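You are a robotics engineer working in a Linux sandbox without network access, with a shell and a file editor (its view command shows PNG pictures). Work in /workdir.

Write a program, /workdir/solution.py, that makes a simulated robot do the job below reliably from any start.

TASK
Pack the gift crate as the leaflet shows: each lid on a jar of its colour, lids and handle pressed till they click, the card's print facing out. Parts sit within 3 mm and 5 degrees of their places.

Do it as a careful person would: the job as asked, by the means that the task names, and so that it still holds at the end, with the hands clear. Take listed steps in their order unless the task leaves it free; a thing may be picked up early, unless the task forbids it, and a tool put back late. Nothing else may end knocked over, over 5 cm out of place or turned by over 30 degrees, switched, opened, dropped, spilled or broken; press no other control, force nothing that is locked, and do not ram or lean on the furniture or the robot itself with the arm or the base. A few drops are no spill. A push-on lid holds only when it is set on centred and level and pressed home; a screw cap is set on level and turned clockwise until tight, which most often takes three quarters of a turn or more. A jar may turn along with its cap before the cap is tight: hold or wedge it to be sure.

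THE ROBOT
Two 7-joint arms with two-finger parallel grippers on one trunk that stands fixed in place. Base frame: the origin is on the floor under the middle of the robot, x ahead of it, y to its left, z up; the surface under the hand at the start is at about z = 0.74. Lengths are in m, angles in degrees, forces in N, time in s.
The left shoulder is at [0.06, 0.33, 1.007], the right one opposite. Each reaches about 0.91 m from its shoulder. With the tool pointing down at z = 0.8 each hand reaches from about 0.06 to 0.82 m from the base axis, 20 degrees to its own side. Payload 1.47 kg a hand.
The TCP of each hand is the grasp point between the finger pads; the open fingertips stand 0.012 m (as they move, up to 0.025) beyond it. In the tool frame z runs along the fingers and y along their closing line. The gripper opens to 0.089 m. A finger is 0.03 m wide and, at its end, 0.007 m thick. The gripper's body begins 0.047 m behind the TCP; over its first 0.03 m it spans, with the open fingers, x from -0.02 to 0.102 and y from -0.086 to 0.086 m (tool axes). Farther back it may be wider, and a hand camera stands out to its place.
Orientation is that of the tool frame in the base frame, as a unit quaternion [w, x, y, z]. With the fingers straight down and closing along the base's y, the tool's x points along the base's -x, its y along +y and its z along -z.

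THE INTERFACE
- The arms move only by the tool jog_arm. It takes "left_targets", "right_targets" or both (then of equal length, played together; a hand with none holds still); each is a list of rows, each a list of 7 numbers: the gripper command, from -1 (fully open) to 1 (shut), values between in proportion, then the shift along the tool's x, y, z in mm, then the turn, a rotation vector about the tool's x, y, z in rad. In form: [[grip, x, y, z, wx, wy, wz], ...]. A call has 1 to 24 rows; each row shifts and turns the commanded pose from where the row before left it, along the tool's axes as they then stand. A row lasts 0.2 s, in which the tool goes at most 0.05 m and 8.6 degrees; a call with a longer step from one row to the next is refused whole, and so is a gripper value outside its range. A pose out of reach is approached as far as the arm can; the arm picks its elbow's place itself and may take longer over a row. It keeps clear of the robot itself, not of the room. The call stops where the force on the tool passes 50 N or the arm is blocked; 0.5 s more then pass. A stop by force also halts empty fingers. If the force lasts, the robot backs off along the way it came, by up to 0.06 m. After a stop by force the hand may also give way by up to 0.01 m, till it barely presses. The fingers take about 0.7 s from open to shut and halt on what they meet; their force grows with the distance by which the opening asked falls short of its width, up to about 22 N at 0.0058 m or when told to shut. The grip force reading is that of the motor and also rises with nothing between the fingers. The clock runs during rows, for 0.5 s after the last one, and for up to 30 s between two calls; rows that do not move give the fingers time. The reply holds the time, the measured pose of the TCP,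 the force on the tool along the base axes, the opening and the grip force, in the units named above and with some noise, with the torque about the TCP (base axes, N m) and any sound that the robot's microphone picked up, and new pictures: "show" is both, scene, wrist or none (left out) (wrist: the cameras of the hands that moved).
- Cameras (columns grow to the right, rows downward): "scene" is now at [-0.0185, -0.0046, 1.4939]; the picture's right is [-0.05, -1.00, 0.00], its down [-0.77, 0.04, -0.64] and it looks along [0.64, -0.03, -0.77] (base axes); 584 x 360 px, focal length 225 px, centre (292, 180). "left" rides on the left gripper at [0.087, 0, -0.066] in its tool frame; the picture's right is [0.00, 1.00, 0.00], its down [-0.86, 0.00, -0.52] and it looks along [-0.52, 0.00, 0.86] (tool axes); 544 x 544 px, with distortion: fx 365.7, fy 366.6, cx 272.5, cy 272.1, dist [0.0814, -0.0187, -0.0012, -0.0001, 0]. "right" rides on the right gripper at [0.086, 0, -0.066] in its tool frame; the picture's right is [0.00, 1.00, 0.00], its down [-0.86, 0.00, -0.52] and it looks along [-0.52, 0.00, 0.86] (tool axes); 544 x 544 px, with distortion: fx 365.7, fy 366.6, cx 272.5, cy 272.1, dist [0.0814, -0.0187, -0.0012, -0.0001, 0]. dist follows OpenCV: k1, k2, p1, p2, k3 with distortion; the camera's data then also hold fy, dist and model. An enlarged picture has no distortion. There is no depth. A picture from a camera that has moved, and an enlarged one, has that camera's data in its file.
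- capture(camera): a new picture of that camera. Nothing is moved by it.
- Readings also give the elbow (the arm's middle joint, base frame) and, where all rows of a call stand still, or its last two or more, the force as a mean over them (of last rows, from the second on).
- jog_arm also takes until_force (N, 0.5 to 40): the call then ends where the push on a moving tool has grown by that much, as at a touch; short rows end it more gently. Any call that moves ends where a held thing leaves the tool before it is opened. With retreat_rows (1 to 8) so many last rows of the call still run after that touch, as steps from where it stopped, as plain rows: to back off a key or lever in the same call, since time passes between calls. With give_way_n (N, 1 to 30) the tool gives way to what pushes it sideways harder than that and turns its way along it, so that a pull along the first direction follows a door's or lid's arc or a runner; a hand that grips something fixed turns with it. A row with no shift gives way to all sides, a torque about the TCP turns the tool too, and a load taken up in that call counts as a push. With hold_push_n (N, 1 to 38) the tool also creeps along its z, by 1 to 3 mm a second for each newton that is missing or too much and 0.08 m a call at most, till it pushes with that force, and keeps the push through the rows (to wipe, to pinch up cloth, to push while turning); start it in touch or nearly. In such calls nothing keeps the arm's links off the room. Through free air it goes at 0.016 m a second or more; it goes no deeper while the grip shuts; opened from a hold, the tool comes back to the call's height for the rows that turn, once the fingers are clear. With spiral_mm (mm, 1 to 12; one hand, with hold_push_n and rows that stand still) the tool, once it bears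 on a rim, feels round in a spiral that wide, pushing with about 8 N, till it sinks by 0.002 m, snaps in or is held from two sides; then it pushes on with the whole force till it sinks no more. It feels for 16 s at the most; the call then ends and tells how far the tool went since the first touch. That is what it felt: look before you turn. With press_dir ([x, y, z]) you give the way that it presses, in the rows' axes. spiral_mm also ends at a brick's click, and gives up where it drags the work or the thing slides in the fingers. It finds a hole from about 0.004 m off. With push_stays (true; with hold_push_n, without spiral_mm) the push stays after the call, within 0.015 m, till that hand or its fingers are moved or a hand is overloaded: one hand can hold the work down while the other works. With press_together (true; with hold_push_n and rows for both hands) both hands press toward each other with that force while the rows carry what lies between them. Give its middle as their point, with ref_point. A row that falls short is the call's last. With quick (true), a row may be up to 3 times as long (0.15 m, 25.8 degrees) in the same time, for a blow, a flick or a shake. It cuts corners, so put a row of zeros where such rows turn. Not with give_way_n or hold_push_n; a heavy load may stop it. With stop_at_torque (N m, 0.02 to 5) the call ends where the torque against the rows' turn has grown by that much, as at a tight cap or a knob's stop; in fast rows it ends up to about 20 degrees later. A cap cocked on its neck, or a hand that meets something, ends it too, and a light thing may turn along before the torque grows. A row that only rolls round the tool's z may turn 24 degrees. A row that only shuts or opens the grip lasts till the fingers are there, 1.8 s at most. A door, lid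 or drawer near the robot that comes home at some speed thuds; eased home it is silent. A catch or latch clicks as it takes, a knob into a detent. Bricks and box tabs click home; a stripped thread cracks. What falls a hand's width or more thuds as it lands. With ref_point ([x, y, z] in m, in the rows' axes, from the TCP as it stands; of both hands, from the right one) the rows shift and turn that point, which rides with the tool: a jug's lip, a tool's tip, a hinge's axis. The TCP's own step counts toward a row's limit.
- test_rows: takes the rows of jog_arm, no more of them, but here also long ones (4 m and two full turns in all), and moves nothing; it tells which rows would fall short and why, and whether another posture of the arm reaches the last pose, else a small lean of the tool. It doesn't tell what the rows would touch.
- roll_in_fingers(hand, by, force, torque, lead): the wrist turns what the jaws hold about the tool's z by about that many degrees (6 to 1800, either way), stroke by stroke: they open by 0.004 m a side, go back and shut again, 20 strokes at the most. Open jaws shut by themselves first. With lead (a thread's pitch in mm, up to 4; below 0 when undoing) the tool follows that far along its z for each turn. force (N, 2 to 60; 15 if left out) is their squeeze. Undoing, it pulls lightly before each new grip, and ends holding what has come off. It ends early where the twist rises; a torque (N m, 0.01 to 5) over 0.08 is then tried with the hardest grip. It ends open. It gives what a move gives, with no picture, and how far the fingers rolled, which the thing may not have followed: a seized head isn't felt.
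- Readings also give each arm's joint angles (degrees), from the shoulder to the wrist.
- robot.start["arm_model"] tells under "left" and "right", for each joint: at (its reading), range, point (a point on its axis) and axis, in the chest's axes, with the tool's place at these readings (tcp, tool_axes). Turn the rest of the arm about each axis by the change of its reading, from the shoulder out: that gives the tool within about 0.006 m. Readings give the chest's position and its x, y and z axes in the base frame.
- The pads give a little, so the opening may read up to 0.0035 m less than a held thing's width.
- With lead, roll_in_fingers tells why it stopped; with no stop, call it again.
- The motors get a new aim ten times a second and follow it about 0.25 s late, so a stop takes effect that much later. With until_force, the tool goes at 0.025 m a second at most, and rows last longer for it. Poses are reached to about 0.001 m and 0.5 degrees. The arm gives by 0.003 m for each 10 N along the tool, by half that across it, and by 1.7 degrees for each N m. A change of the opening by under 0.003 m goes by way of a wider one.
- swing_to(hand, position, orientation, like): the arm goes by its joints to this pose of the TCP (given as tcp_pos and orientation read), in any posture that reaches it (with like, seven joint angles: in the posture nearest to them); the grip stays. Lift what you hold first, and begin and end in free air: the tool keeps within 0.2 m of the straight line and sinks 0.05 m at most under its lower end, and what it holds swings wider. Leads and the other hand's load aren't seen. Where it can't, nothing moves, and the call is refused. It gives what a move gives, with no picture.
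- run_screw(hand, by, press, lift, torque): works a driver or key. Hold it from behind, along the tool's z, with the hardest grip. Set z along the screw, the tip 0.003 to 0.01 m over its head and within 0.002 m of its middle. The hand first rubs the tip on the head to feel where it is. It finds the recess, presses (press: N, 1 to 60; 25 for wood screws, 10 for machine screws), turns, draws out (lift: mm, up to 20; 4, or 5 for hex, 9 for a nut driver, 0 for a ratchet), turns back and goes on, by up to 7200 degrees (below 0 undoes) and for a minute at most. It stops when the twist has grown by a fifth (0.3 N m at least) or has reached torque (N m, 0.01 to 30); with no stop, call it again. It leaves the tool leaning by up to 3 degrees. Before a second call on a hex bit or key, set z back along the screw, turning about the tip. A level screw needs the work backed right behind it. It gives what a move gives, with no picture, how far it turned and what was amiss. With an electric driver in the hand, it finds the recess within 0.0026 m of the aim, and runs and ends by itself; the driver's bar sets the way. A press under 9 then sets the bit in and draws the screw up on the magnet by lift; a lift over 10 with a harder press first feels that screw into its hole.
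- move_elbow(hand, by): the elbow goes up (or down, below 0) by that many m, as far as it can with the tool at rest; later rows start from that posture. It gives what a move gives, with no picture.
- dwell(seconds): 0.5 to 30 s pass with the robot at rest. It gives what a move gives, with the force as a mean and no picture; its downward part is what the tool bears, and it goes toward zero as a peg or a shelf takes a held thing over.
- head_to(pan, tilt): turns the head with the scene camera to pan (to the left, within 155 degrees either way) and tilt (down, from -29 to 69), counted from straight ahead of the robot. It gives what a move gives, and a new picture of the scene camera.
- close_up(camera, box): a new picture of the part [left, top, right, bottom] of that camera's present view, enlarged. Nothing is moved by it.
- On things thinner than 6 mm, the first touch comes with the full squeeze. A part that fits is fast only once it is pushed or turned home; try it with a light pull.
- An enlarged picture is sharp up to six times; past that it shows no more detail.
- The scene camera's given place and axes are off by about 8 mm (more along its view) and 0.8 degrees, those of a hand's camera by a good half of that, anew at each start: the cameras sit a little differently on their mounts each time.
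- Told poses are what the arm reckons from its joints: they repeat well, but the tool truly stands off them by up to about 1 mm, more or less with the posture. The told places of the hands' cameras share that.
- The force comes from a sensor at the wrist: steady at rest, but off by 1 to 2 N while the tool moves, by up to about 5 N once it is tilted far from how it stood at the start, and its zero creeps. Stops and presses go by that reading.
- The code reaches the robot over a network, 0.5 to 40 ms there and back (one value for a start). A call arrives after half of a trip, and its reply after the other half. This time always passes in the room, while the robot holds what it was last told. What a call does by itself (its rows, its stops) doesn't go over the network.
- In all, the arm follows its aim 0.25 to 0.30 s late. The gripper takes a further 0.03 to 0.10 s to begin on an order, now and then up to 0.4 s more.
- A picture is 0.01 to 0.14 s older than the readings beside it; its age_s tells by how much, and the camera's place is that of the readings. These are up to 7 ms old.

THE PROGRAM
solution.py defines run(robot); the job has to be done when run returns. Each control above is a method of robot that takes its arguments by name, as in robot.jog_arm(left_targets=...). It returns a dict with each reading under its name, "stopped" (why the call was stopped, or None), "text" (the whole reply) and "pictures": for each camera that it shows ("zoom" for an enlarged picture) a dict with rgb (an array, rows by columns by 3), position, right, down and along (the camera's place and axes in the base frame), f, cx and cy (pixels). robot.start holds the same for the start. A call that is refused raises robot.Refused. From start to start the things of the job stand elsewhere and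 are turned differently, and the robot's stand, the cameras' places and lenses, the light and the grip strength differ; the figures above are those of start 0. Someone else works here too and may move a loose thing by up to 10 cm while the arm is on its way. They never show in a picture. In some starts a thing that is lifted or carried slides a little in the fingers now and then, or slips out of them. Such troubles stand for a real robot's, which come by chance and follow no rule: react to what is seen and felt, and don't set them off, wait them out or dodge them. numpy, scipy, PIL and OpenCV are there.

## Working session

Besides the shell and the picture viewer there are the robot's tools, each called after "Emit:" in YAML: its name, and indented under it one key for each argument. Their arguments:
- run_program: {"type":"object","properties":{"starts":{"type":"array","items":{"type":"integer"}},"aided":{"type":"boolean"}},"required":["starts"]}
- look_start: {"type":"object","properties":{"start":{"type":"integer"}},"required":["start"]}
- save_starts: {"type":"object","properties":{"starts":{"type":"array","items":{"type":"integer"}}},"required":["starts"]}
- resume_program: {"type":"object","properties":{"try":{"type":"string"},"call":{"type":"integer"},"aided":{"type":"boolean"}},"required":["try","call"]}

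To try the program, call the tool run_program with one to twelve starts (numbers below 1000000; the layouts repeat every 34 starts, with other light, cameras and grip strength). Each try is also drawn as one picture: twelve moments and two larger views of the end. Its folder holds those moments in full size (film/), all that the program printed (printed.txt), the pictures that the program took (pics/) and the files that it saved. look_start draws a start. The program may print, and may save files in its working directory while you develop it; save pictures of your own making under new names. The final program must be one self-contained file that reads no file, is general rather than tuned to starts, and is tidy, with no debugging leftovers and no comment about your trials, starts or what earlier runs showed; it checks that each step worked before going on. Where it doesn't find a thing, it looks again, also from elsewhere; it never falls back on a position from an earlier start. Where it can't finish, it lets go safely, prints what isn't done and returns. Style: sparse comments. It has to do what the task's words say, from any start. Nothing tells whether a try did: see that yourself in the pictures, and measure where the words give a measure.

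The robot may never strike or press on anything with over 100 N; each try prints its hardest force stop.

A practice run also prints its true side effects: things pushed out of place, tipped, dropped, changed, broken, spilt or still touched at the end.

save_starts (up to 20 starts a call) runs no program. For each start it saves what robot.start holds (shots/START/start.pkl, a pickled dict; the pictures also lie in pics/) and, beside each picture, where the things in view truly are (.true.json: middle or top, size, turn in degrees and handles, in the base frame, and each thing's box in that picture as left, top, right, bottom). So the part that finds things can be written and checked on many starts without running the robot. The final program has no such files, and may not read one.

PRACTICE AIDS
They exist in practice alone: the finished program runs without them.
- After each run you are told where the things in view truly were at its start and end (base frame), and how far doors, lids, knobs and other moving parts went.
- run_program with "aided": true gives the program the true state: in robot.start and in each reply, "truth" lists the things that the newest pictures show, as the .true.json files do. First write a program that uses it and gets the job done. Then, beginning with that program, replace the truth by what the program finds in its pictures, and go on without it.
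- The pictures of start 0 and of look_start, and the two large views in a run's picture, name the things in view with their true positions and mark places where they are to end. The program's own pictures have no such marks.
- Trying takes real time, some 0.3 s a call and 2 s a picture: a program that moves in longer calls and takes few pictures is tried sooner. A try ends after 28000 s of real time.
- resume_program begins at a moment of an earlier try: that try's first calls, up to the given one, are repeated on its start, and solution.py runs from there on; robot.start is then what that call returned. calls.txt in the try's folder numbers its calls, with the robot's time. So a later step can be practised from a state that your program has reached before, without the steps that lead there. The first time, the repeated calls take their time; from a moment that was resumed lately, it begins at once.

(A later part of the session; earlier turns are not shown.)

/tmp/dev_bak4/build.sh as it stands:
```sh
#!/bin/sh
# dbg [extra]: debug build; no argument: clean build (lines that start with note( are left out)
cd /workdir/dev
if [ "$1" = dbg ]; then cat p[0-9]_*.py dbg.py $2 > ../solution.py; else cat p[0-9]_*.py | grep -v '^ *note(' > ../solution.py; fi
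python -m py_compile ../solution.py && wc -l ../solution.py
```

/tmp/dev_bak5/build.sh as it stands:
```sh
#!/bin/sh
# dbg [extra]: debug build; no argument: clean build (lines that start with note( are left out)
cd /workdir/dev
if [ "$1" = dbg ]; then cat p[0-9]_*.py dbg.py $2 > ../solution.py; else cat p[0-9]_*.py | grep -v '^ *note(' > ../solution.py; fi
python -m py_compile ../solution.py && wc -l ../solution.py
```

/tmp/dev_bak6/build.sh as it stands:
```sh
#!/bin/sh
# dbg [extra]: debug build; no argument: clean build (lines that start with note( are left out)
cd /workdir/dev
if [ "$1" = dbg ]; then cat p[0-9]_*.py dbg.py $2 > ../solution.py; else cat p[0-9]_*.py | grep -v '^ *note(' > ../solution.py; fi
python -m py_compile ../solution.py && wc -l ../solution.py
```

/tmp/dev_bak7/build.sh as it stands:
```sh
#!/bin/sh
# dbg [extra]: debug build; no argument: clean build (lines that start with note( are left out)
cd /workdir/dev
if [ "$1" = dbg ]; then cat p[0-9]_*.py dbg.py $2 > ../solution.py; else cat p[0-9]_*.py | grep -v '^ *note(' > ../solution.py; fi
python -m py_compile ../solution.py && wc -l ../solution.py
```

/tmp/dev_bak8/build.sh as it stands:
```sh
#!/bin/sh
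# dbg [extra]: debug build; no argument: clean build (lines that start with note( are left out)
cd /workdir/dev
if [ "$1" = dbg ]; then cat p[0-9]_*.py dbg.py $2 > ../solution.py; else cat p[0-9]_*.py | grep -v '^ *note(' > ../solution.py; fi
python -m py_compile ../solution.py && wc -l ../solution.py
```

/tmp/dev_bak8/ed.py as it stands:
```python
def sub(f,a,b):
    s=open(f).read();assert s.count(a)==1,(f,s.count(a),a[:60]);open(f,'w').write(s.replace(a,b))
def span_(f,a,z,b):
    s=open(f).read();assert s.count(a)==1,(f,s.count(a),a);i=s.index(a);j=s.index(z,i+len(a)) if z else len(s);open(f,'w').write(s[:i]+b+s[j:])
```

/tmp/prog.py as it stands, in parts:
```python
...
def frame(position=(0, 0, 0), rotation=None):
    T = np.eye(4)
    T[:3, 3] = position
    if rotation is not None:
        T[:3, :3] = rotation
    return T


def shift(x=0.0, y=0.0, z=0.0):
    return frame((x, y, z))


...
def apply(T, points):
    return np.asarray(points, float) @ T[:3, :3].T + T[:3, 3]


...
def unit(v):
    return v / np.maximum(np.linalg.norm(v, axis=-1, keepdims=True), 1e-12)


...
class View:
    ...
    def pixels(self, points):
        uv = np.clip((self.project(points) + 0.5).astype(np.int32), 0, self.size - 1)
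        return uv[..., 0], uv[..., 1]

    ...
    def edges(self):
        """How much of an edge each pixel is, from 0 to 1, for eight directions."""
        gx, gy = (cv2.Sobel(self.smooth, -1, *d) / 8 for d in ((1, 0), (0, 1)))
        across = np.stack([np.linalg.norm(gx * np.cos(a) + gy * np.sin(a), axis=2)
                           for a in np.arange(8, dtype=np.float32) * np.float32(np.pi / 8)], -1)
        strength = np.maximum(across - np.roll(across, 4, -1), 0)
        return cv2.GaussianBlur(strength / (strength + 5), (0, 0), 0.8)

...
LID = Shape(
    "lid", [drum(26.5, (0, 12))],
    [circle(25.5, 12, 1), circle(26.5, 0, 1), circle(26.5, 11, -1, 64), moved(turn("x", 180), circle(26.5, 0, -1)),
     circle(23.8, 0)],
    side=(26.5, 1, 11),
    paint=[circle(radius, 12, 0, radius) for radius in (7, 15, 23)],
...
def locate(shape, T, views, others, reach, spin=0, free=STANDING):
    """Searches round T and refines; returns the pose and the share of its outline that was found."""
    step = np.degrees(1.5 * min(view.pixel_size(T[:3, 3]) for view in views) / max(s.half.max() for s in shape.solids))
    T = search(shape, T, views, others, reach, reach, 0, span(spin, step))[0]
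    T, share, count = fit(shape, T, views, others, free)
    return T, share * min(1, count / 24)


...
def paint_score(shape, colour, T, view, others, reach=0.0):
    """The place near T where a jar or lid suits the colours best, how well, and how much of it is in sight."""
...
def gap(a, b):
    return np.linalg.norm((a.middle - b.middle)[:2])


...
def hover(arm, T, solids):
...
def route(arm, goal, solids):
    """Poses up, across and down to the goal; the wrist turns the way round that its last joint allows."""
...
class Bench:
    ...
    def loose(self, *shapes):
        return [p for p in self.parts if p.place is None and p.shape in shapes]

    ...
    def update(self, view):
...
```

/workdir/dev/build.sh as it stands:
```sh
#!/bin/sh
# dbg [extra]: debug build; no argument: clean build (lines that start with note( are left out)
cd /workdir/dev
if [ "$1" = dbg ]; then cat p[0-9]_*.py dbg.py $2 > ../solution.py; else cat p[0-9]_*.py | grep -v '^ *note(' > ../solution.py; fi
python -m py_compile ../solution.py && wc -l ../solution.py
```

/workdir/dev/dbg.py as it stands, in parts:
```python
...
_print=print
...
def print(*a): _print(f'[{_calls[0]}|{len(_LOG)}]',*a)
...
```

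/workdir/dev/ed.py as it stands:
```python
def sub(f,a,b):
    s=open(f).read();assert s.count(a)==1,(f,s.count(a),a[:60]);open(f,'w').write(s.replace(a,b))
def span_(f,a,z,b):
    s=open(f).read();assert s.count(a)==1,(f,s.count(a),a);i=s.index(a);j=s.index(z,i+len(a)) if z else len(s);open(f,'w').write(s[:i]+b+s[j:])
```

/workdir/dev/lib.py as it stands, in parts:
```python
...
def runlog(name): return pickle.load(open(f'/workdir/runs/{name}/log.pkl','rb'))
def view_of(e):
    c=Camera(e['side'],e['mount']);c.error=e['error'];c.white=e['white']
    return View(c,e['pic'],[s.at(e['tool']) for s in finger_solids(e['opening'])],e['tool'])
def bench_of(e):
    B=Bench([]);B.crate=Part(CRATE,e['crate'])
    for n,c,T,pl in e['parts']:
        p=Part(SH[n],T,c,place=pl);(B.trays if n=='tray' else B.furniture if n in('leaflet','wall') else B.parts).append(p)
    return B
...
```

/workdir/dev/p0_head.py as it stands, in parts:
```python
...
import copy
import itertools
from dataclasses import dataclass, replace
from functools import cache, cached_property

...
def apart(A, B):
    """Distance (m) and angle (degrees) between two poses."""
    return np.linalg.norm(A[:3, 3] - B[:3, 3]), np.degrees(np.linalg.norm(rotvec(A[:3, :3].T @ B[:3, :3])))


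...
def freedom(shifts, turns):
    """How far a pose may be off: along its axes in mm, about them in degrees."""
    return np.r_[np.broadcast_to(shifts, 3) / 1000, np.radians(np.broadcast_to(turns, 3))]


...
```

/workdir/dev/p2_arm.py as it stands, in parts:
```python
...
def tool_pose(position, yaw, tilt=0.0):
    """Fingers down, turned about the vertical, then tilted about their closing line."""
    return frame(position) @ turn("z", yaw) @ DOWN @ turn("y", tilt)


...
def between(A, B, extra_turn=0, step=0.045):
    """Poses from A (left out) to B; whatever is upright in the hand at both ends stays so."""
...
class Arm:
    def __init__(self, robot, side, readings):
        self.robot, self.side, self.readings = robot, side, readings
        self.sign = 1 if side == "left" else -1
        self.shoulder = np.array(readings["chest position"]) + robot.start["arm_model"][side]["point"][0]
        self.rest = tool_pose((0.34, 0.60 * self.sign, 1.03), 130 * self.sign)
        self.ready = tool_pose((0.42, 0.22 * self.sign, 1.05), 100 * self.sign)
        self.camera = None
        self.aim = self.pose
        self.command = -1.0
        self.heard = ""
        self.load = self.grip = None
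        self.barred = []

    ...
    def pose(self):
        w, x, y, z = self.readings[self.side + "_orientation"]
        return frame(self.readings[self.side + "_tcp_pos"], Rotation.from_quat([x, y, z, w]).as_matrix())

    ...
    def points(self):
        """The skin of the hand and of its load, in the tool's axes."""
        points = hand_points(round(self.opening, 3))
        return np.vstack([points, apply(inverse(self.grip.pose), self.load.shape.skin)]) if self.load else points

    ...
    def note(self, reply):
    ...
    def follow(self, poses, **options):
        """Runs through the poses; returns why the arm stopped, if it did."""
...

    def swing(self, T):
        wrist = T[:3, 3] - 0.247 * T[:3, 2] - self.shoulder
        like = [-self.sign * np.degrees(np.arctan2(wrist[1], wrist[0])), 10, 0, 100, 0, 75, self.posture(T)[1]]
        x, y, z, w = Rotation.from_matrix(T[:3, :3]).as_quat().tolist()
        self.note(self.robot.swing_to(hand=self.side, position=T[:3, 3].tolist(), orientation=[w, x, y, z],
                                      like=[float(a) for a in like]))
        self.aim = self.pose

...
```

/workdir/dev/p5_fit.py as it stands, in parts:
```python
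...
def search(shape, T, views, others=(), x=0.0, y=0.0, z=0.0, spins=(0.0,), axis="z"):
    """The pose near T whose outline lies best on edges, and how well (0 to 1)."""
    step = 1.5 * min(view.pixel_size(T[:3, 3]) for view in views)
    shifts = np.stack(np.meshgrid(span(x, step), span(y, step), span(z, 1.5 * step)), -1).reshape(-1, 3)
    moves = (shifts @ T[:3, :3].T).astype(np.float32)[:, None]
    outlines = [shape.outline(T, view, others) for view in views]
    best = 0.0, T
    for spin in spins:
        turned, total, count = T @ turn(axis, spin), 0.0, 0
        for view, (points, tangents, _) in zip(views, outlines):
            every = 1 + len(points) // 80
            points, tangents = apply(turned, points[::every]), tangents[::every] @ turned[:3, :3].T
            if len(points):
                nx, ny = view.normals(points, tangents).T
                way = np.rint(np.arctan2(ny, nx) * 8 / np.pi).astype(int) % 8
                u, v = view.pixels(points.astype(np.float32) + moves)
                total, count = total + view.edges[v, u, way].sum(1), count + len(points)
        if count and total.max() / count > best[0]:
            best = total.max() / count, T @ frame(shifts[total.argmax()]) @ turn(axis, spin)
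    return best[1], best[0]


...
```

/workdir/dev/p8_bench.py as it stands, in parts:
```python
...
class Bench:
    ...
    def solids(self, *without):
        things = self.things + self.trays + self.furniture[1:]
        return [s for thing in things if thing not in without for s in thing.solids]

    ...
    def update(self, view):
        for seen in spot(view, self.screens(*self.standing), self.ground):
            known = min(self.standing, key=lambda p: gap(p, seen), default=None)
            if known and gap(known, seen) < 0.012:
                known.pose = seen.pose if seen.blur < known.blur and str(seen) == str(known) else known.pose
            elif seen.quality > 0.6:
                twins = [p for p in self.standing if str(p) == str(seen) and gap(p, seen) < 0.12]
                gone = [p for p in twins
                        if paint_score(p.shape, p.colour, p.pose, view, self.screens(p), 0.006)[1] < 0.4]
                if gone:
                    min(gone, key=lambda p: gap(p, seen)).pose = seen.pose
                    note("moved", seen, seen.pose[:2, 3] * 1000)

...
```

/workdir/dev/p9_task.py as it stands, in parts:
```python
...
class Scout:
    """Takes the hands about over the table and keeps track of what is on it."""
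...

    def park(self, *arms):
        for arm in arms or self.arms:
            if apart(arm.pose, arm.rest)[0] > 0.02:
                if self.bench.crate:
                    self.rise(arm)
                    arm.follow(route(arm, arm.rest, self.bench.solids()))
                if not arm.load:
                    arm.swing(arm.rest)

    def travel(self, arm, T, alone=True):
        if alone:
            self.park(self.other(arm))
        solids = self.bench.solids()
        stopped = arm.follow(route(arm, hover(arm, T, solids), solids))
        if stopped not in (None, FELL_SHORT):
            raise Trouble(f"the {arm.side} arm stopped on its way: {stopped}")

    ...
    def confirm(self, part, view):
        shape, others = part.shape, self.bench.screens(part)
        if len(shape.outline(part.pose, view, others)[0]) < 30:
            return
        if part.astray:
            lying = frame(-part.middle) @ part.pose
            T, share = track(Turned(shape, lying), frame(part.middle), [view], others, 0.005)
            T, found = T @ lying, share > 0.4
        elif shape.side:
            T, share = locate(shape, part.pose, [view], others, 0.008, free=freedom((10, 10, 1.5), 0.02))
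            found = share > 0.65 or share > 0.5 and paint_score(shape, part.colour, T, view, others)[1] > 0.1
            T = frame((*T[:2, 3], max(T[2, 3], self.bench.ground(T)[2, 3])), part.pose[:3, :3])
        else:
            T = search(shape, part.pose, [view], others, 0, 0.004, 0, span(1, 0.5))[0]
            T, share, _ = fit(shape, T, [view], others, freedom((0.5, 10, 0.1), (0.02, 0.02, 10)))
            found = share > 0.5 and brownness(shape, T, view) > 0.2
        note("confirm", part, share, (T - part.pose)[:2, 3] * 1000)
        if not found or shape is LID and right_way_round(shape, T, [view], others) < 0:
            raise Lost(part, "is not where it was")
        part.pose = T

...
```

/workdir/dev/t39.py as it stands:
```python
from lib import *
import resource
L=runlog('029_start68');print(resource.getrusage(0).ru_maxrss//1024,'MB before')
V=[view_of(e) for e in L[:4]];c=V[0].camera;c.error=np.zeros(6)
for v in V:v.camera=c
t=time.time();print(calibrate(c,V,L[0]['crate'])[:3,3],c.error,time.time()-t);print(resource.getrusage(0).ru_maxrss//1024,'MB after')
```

```bash
cd /workdir/dev; cat > _e.py <<'E'
from ed import *
sub('p5_fit.py','''                u, v = view.pixels(points.astype(np.float32) + moves)
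                total, count = total + view.edges[v, u, way].sum(1), count + len(points)
''','''                batches = (view.pixels(points.astype(np.float32) + batch) for batch in moves)
                total = total + np.concatenate([view.edges[v, u, way].sum(1) for u, v in batches])
                count += len(points)
''')
sub('p5_fit.py','''    moves = (shifts @ T[:3, :3].T).astype(np.float32)[:, None]
''','''    moves = np.array_split((shifts @ T[:3, :3].T).astype(np.float32)[:, None], 1 + len(shifts) // 2000)
''')
sub('p2_arm.py','''        self.rest = tool_pose((0.34, 0.60 * self.sign, 1.03), 130 * self.sign)
''','''        self.rest = tool_pose((0.34, 0.53 if side == "left" else -0.60, 1.03), 130 * self.sign)
''')
sub('p2_arm.py','''    def swing(self, T):
''','''    def raise_elbow(self):
        """Rows let the elbow drift sideways, where it could meet the wall."""
        ahead = unit((apply(self.pose, (0, 0, -0.247)) - self.shoulder) * [1, 1, 0])
        if abs(np.cross(ahead, self.readings[self.side + "_elbow"] - self.shoulder)[2]) > 0.05:
            self.note(self.robot.move_elbow(hand=self.side, by=0.2))

    def swing(self, T):
''')
E
python _e.py; python t39.py; cat > x3.py <<'E'

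def run(robot):
    rd=dict(robot.start)
    class R:
        start={**robot.start}
        def __getattr__(s,n): return getattr(robot,n)
    r=R()
    if 'arm_model' not in r.start: r.start['arm_model']={'left':{'point':[[.06,.33,0]]}}
    a=Arm(r,'left',rd);a.command=1.0
    def sh(t): _print(t,rd['t'],np.round(rd['left_tcp_pos'],4),'el',np.round(rd['left_elbow'],3),np.round(rd['left_joint angles']).astype(int),rd.get('stopped'))
    sh('start');T0=a.pose
    for k in range(2):
        a.raise_elbow();sh('raised');_print(rd.get('text','')[:300])
        a.follow(between(a.aim,a.ready));sh('ready')
        a.raise_elbow();sh('raised')
        a.follow(between(a.aim,a.rest));sh('rest')
        a.raise_elbow();sh('raised')
        a.follow(between(a.aim,shift(z=.03)@T0,extra_turn=0));sh('back')
E
./build.sh dbg x3.py
```

```text
154 MB before
[ 0.594  -0.0599  0.74  ] [-0.0023  0.0008  0.0002 -0.0009 -0.0008  0.0013] 2.7393434047698975
296 MB after
2371 ../solution.py
```

Emit:
resume_program:
  try: "029_start116"
  call: 109
  aided: true

```text
start 116: the program ran to its end; ended at 273 s after 8 calls; force stops 0; side effects: gc cross1 is still touched; picture: runs/031_start116/film.png
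truly, at the start (base frame, m): gift crate middle [0.7, -0.155, 0.764], turned -1.0 degrees; long divider middle [0.778, 0.17, 0.766], turned -90.0 degrees; short divider middle [0.704, 0.17, 0.766], turned 0.0 degrees; short divider middle [0.741, 0.17, 0.766], turned 0.0 degrees; chilli jar middle [0.645, 0.077, 0.786], turned 16.0 degrees; chilli jar middle [0.659, -0.022, 0.782], turned 41.0 degrees; celery jar middle [0.895, 0.197, 0.782], turned 0.0 degrees; celery jar middle [0.455, 0.005, 0.782], turned -164.0 degrees; cheese jar middle [0.468, 0.18, 0.782], turned -171.0 degrees; cheese jar middle [0.585, 0.211, 0.786], turned 115.0 degrees; gift card middle [0.787, -0.354, 0.774], turned -91.0 degrees; red lid middle [0.401, -0.357, 0.746], turned 110.0 degrees; red lid middle [0.673, -0.303, 0.75], turned -46.0 degrees; green lid middle [0.515, -0.194, 0.746], turned 116.0 degrees; green lid middle [0.565, -0.307, 0.75], turned 32.0 degrees; yellow lid middle [0.831, -0.435, 0.746], turned -94.0 degrees
truly, at the end (base frame, m): gift crate middle [0.7, -0.155, 0.764], turned 0.0 degrees; long divider middle [0.7, -0.151, 0.767], turned 0.0 degrees; short divider middle [0.705, 0.17, 0.766], turned 0.0 degrees; short divider middle [0.742, 0.171, 0.91], turned 0.0 degrees; chilli jar middle [0.646, 0.077, 0.786], turned 16.0 degrees; chilli jar middle [0.659, -0.022, 0.782], turned 41.0 degrees; celery jar middle [0.895, 0.197, 0.782], turned 0.0 degrees; celery jar middle [0.455, 0.005, 0.782], turned -164.0 degrees; cheese jar middle [0.468, 0.18, 0.782], turned -171.0 degrees; cheese jar middle [0.586, 0.211, 0.786], turned 115.0 degrees; gift card middle [0.787, -0.354, 0.774], turned -91.0 degrees; red lid middle [0.401, -0.357, 0.746], turned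 110.0 degrees; red lid middle [0.673, -0.303, 0.75], turned -46.0 degrees; green lid middle [0.515, -0.194, 0.746], turned 116.0 degrees; green lid middle [0.565, -0.307, 0.75], turned 32.0 degrees; yellow lid middle [0.831, -0.435, 0.746], turned -94.0 degrees
start 245.8 [0.7429 0.2146 0.9085] el [0.327 0.353 1.136] [-12  56  40  52 -23  78 107] None
raised 247.0 [0.743  0.2141 0.9085] el [0.32  0.32  1.151] [ 0 51 14 53 -1 76 98] None
t: 247.0
left_tcp_pos: [0.743, 0.2141, 0.9085]
left_orientation: [0.063, 0.706, 0.702, -0.062]
left_contact_force: [0.5, -0.7, 0.0]
left_moment: [0.11, 0.08, -0.02]
left_width: 0.0038
left_finger_force: 22.4
left_joint angles: [-0.5, 51.2, 13.9, 52.7, -0.7, 75.5, 98.0]
left_elbow: [0.32, 0.32, 1.151
ready 252.1 [0.4201 0.2199 1.0485] el [1.000e-03 2.990e-01 1.297e+00] [-10 -22  22 123   8  77 -71] None
raised 252.1 [0.4201 0.2199 1.0485] el [1.000e-03 2.990e-01 1.297e+00] [-10 -22  22 123   8  77 -71] None
rest 255.0 [0.3409 0.5301 1.0293] el [-0.013  0.292  1.293] [-30 -26  -4 132  -2  74 -84] None
raised 255.0 [0.3409 0.5301 1.0293] el [-0.013  0.292  1.293] [-30 -26  -4 132  -2  74 -84] None
back 260.1 [0.7433 0.2149 0.9401] el [0.321 0.315 1.149] [ 1 52 12 47  1 81 98] None
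raised 260.1 [0.7433 0.2149 0.9401] el [0.321 0.315 1.149] [ 1 52 12 47  1 81 98] None
t: 260.1
left_tcp_pos: [0.7433, 0.2149, 0.9401]
left_orientation: [0.064, 0.707, 0.701, -0.062]
left_contact_force: [0.3, -0.7, -0.3]
left_moment: [0.11, 0.04, 0.0]
left_width: 0.0038
left_finger_force: 22.5
left_joint angles: [0.9, 51.5, 11.9, 46.7, 0.8, 80.9, 97.7]
left_elbow: [0.3209, 0.315, 1.14
ready 265.5 [0.4198 0.2202 1.0503] el [1.000e-03 2.940e-01 1.297e+00] [-13 -22  24 123   9  78 -72] None
raised 266.3 [0.4201 0.22   1.0507] el [1.000e-03 2.940e-01 1.297e+00] [-13 -22  25 123   9  78 -71] None
rest 268.6 [0.3402 0.5297 1.0306] el [-0.012  0.287  1.293] [-32 -26  -3 132  -1  75 -85] None
raised 268.6 [0.3402 0.5297 1.0306] el [-0.012  0.287  1.293] [-32 -26  -3 132  -1  75 -85] None
back 273.0 [0.7431 0.2145 0.9389] el [0.321 0.317 1.15 ] [ 0 52 14 47 -1 81 98] None
```

```bash
cd /workdir/dev; cat > _e.py <<'E'
from ed import *
span_('p2_arm.py','    def raise_elbow(self):','    def swing(self, T):','''    def raise_elbow(self):
        """Rows let the elbow drift outward, where it could meet the wall."""
        with suppress(self.robot.Refused):
            self.note(self.robot.move_elbow(hand=self.side, by=0.2))

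''')
sub('p0_head.py','import itertools\n','import itertools\nfrom contextlib import suppress\n')
sub('p9_task.py','''    def park(self, *arms):
''','''    def go(self, arm, T):
        if np.greater(apart(arm.aim, T), (0.1, 45)).any():
            arm.raise_elbow()
        return arm.follow(route(arm, T, self.bench.solids()))

    def park(self, *arms):
''')
sub('p9_task.py','''                    arm.follow(route(arm, arm.rest, self.bench.solids()))
''','''                    self.go(arm, arm.rest)
''')
sub('p9_task.py','''        solids = self.bench.solids()
        stopped = arm.follow(route(arm, hover(arm, T, solids), solids))
''','''        stopped = self.go(arm, hover(arm, T, self.bench.solids()))
''')
sub('p8_bench.py','''            elif seen.quality > 0.6:
                twins''','''            elif known and gap(known, seen) < 0.04 and str(seen) == str(known) and seen.quality > 0.6:
                known.pose = seen.pose
                note("moved", seen, seen.pose[:2, 3] * 1000)
            elif seen.quality > 0.6:
                twins''')
sub('p9_task.py','''            T, share = locate(shape, part.pose, [view], others, 0.008, free=freedom((10, 10, 1.5), 0.02))
            found = share > 0.65 or share > 0.5 and paint_score(shape, part.colour, T, view, others)[1] > 0.1
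''','''            for reach, least_paint in ((0.008, 0.1), (0.024, 0.4)):
                T, share = locate(shape, part.pose, [view], others, reach, free=freedom((10, 10, 1.5), 0.02))
                if found := share > 0.5 and (share > 0.65 or paint_score(shape, part.colour, T, view, others)[1] > least_paint):
                    break
''')
sub('mock.py','''    hold={}''','''    def move_elbow(s,**k): return s.rd()
    hold={}''')
E
python _e.py; cat lib.py | head -70
```

```text
# dev: load the program's parts into one namespace
import glob,sys,os,time,pickle
_src=''.join(open(f).read() for f in sorted(glob.glob('/workdir/dev/p[0-9]_*.py')))
open('/tmp/prog.py','w').write(_src)
def note(*a): pass
exec(compile(_src,'/tmp/prog.py','exec'))
from ds import *
from mont import mont
np.set_printoptions(suppress=True,linewidth=200,precision=4)
def tool_of(e):
    st=e['state'];w,x,y,z=st[e['h']+'_orientation'];return frame(st[e['h']+'_tcp_pos'],Rotation.from_quat([x,y,z,w]).as_matrix())
def views_of(L):
    cams={'scene':Camera('scene'),'right':Camera('right',inverse(tool_of(L[5]))@told_pose(L[5]['pic'])),'left':Camera('left',inverse(tool_of(L[11]))@told_pose(L[11]['pic']))};V=[]
    for e in L:
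        body=[] if e['h']=='scene' else [s.at(tool_of(e)) for s in finger_solids(e['state'][e['h']+'_width'])]
        V.append(View(cams[e['h']],e['pic'],body,None if e['h']=='scene' else tool_of(e)))
    return cams,V
def truth_of(L):
    out=[];
    for e in L[:1]:
        for t in e['truth']:
            c=t['centre'];T=frame((c[0],c[1],t['foot_top_z'][0]))@turn('z',t['yaw'])
            if t['name']=='gift crate':T=T@shift(0,.0036,0)
            out.append((t['name'],T))
    return out
def ortho(v,T,xr,yr,res):
    x,y=np.meshgrid(np.arange(*xr,res),np.arange(yr[1],yr[0],-res))
    uv=v.project(apply(T,np.stack([x,y,0*x],-1))).astype(np.float32)
    return cv2.remap(v.rgb,uv[...,0],uv[...,1],cv2.INTER_CUBIC).clip(0,255).astype(np.uint8)
def draw(v,pts,col=(255,0,255),im=None,k=1):
    if im is None: im=cv2.resize(v.rgb.astype(np.uint8),None,fx=k,fy=k,interpolation=cv2.INTER_CUBIC)
    if len(pts):
        for u in (v.project(pts)+.5)*k-.5: cv2.circle(im,tuple(int(round(a*16)) for a in u),10,col,-1,cv2.LINE_AA,4)
    return im
def calibrated(s,L=None):
    L=L or one(s);cams,V=views_of(L);c=pickle.load(open('/workdir/dev/cal.pkl','rb'))[s]
    for n in cams: cams[n].error=c.get(n,np.zeros(6))
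    return L,cams,V,c['crate']
def grid_on(im,xr,yr,res,step=.01):
    im=im.astype(np.uint8).copy();g=im.copy()
    for u in np.arange(np.ceil(xr[0]/step-1e-6),xr[1]/step)*step:
        x=int(round((u-xr[0])/res));cv2.line(g,(x,0),(x,im.shape[0]),(0,255,255),1)
        for a in(im,g):cv2.putText(a,f'{u*1000:.0f}',(x+2,im.shape[0]-4),0,.35,(0,0,255))
    for v in np.arange(np.ceil(yr[0]/step-1e-6),yr[1]/step)*step:
        y=int(round((yr[1]-v)/res));cv2.line(g,(0,y),(im.shape[1],y),(0,255,255),1)
        for a in(im,g):cv2.putText(a,f'{v*1000:.0f}',(2,y-2),0,.35,(0,0,255))
    return cv2.addWeighted(im,.75,g,.25,0)

def true_parts(L):
    P=[]
    for n,T in truth_of(L):
        sh={'gift crate':CRATE,'long divider':LONG,'short divider':SHORT,'gift card':CARD}.get(n) or (JAR if 'jar' in n else LID)
        if sh is SHORT:T=T@turn('z',-90)
        P.append(Part(sh,T,{'chilli':'red','celery':'green','cheese':'yellow'}.get(n.split()[0],n.split()[0]) if sh in(JAR,LID) else ''))
    card=[p for p in P if p.shape is CARD][0];t2=card.pose@inverse(CLIPS[1][1][1]);t1=P[1].pose@inverse(CLIPS[0][0][1])
    return P+[Part(HANDLE,t2@CLIPS[1][0][1]),Part(TRAY,t1),Part(TRAY,t2),Part(LEAFLET,shift(round(t2[0,3]/.05-.2)*.05+.01+.177,round((t2[1,3]+.04)/.05)*.05-.04+.28,TABLE))]
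def ground_of(P):
    def ground(T):
        T=T.copy();T[2,3]=TABLE+TRAY_FLOOR*any((np.abs(apply(inverse(p.pose),T[:3,3])[:2])<(.14,.125)).all() for p in P if p.shape is TRAY);return T
    return ground
SH={s.name:s for s in(CRATE,TRAY,LEAFLET,WALL,LONG,SHORT,CARD,HANDLE,JAR,LID)}
def runlog(name): return pickle.load(open(f'/workdir/runs/{name}/log.pkl','rb'))
def view_of(e):
    c=Camera(e['side'],e['mount']);c.error=e['error'];c.white=e['white']
    return View(c,e['pic'],[s.at(e['tool']) for s in finger_solids(e['opening'])],e['tool'])
def bench_of(e):
    B=Bench([]);B.crate=Part(CRATE,e['crate'])
    for n,c,T,pl in e['parts']:
        p=Part(SH[n],T,c,place=pl);(B.trays if n=='tray' else B.furniture if n in('leaflet','wall') else B.parts).append(p)
    return B
```

```bash
cd /workdir/dev; cat > _e.py <<'E'
from ed import *
span_('p9_task.py','            for reach, least_paint in','            T = frame((*T[:2, 3], max(','''            for reach, enough in ((0.008, 0.5), (0.024, 0.6)):
                T, share = locate(shape, part.pose, [view], others, reach, free=freedom((10, 10, 1.5), 0.02))
                painted = paint_score(shape, part.colour, T, view, others)[1] > 0.1
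                if found := share > (enough if painted else enough + 0.15):
                    break
''')
E
python _e.py; cat > t43.py <<'E'
from lib import *
def note(*a): print('   ',*a)
L=runlog('029_start113')
for i in (52,56,60):
    e=L[i];v=view_of(e)
    for upd in (0,1):
        B=bench_of(e);p=min(B.loose(LID),key=lambda p:np.linalg.norm(p.pose[:2,3]-(.397,-.429)));print(i,e['tag'],p,p.pose[:3,3])
        if upd: B.update(v);print('  upd',p.pose[:3,3])
        S=Scout.__new__(Scout);S.bench=B
        try: S.confirm(p,v);print('  ok',p.pose[:3,3])
        except Lost as x: print(x)
E
python t43.py; python mock.py 0 | tail -3
```

```text
52 fetch green lid [ 0.3934 -0.4422  0.74  ]
  ok [ 0.3964 -0.4276  0.74  ]
52 fetch green lid [ 0.3934 -0.4422  0.74  ]
  upd [ 0.3966 -0.4277  0.74  ]
  ok [ 0.3964 -0.4276  0.74  ]
56 fetch green lid [ 0.3934 -0.4422  0.74  ]
  ok [ 0.3969 -0.4285  0.7411]
56 fetch green lid [ 0.3934 -0.4422  0.74  ]
  upd [ 0.3934 -0.4422  0.74  ]
  ok [ 0.3969 -0.4285  0.7411]
60 fetch green lid [ 0.3934 -0.4422  0.74  ]
  ok [ 0.3966 -0.429   0.7413]
60 fetch green lid [ 0.3934 -0.4422  0.74  ]
  upd [ 0.3934 -0.4422  0.74  ]
  ok [ 0.3966 -0.429   0.7413]
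  show: clearance 0.074 [  0.48 128.61] [ 0.47 31.18]
  show: clearance 0.074 [  0.48 128.61] [ 0.42 33.46]
0 calls 513 33
```

```bash
cd /workdir/dev; ./build.sh dbg
```

```text
2363 ../solution.py
```

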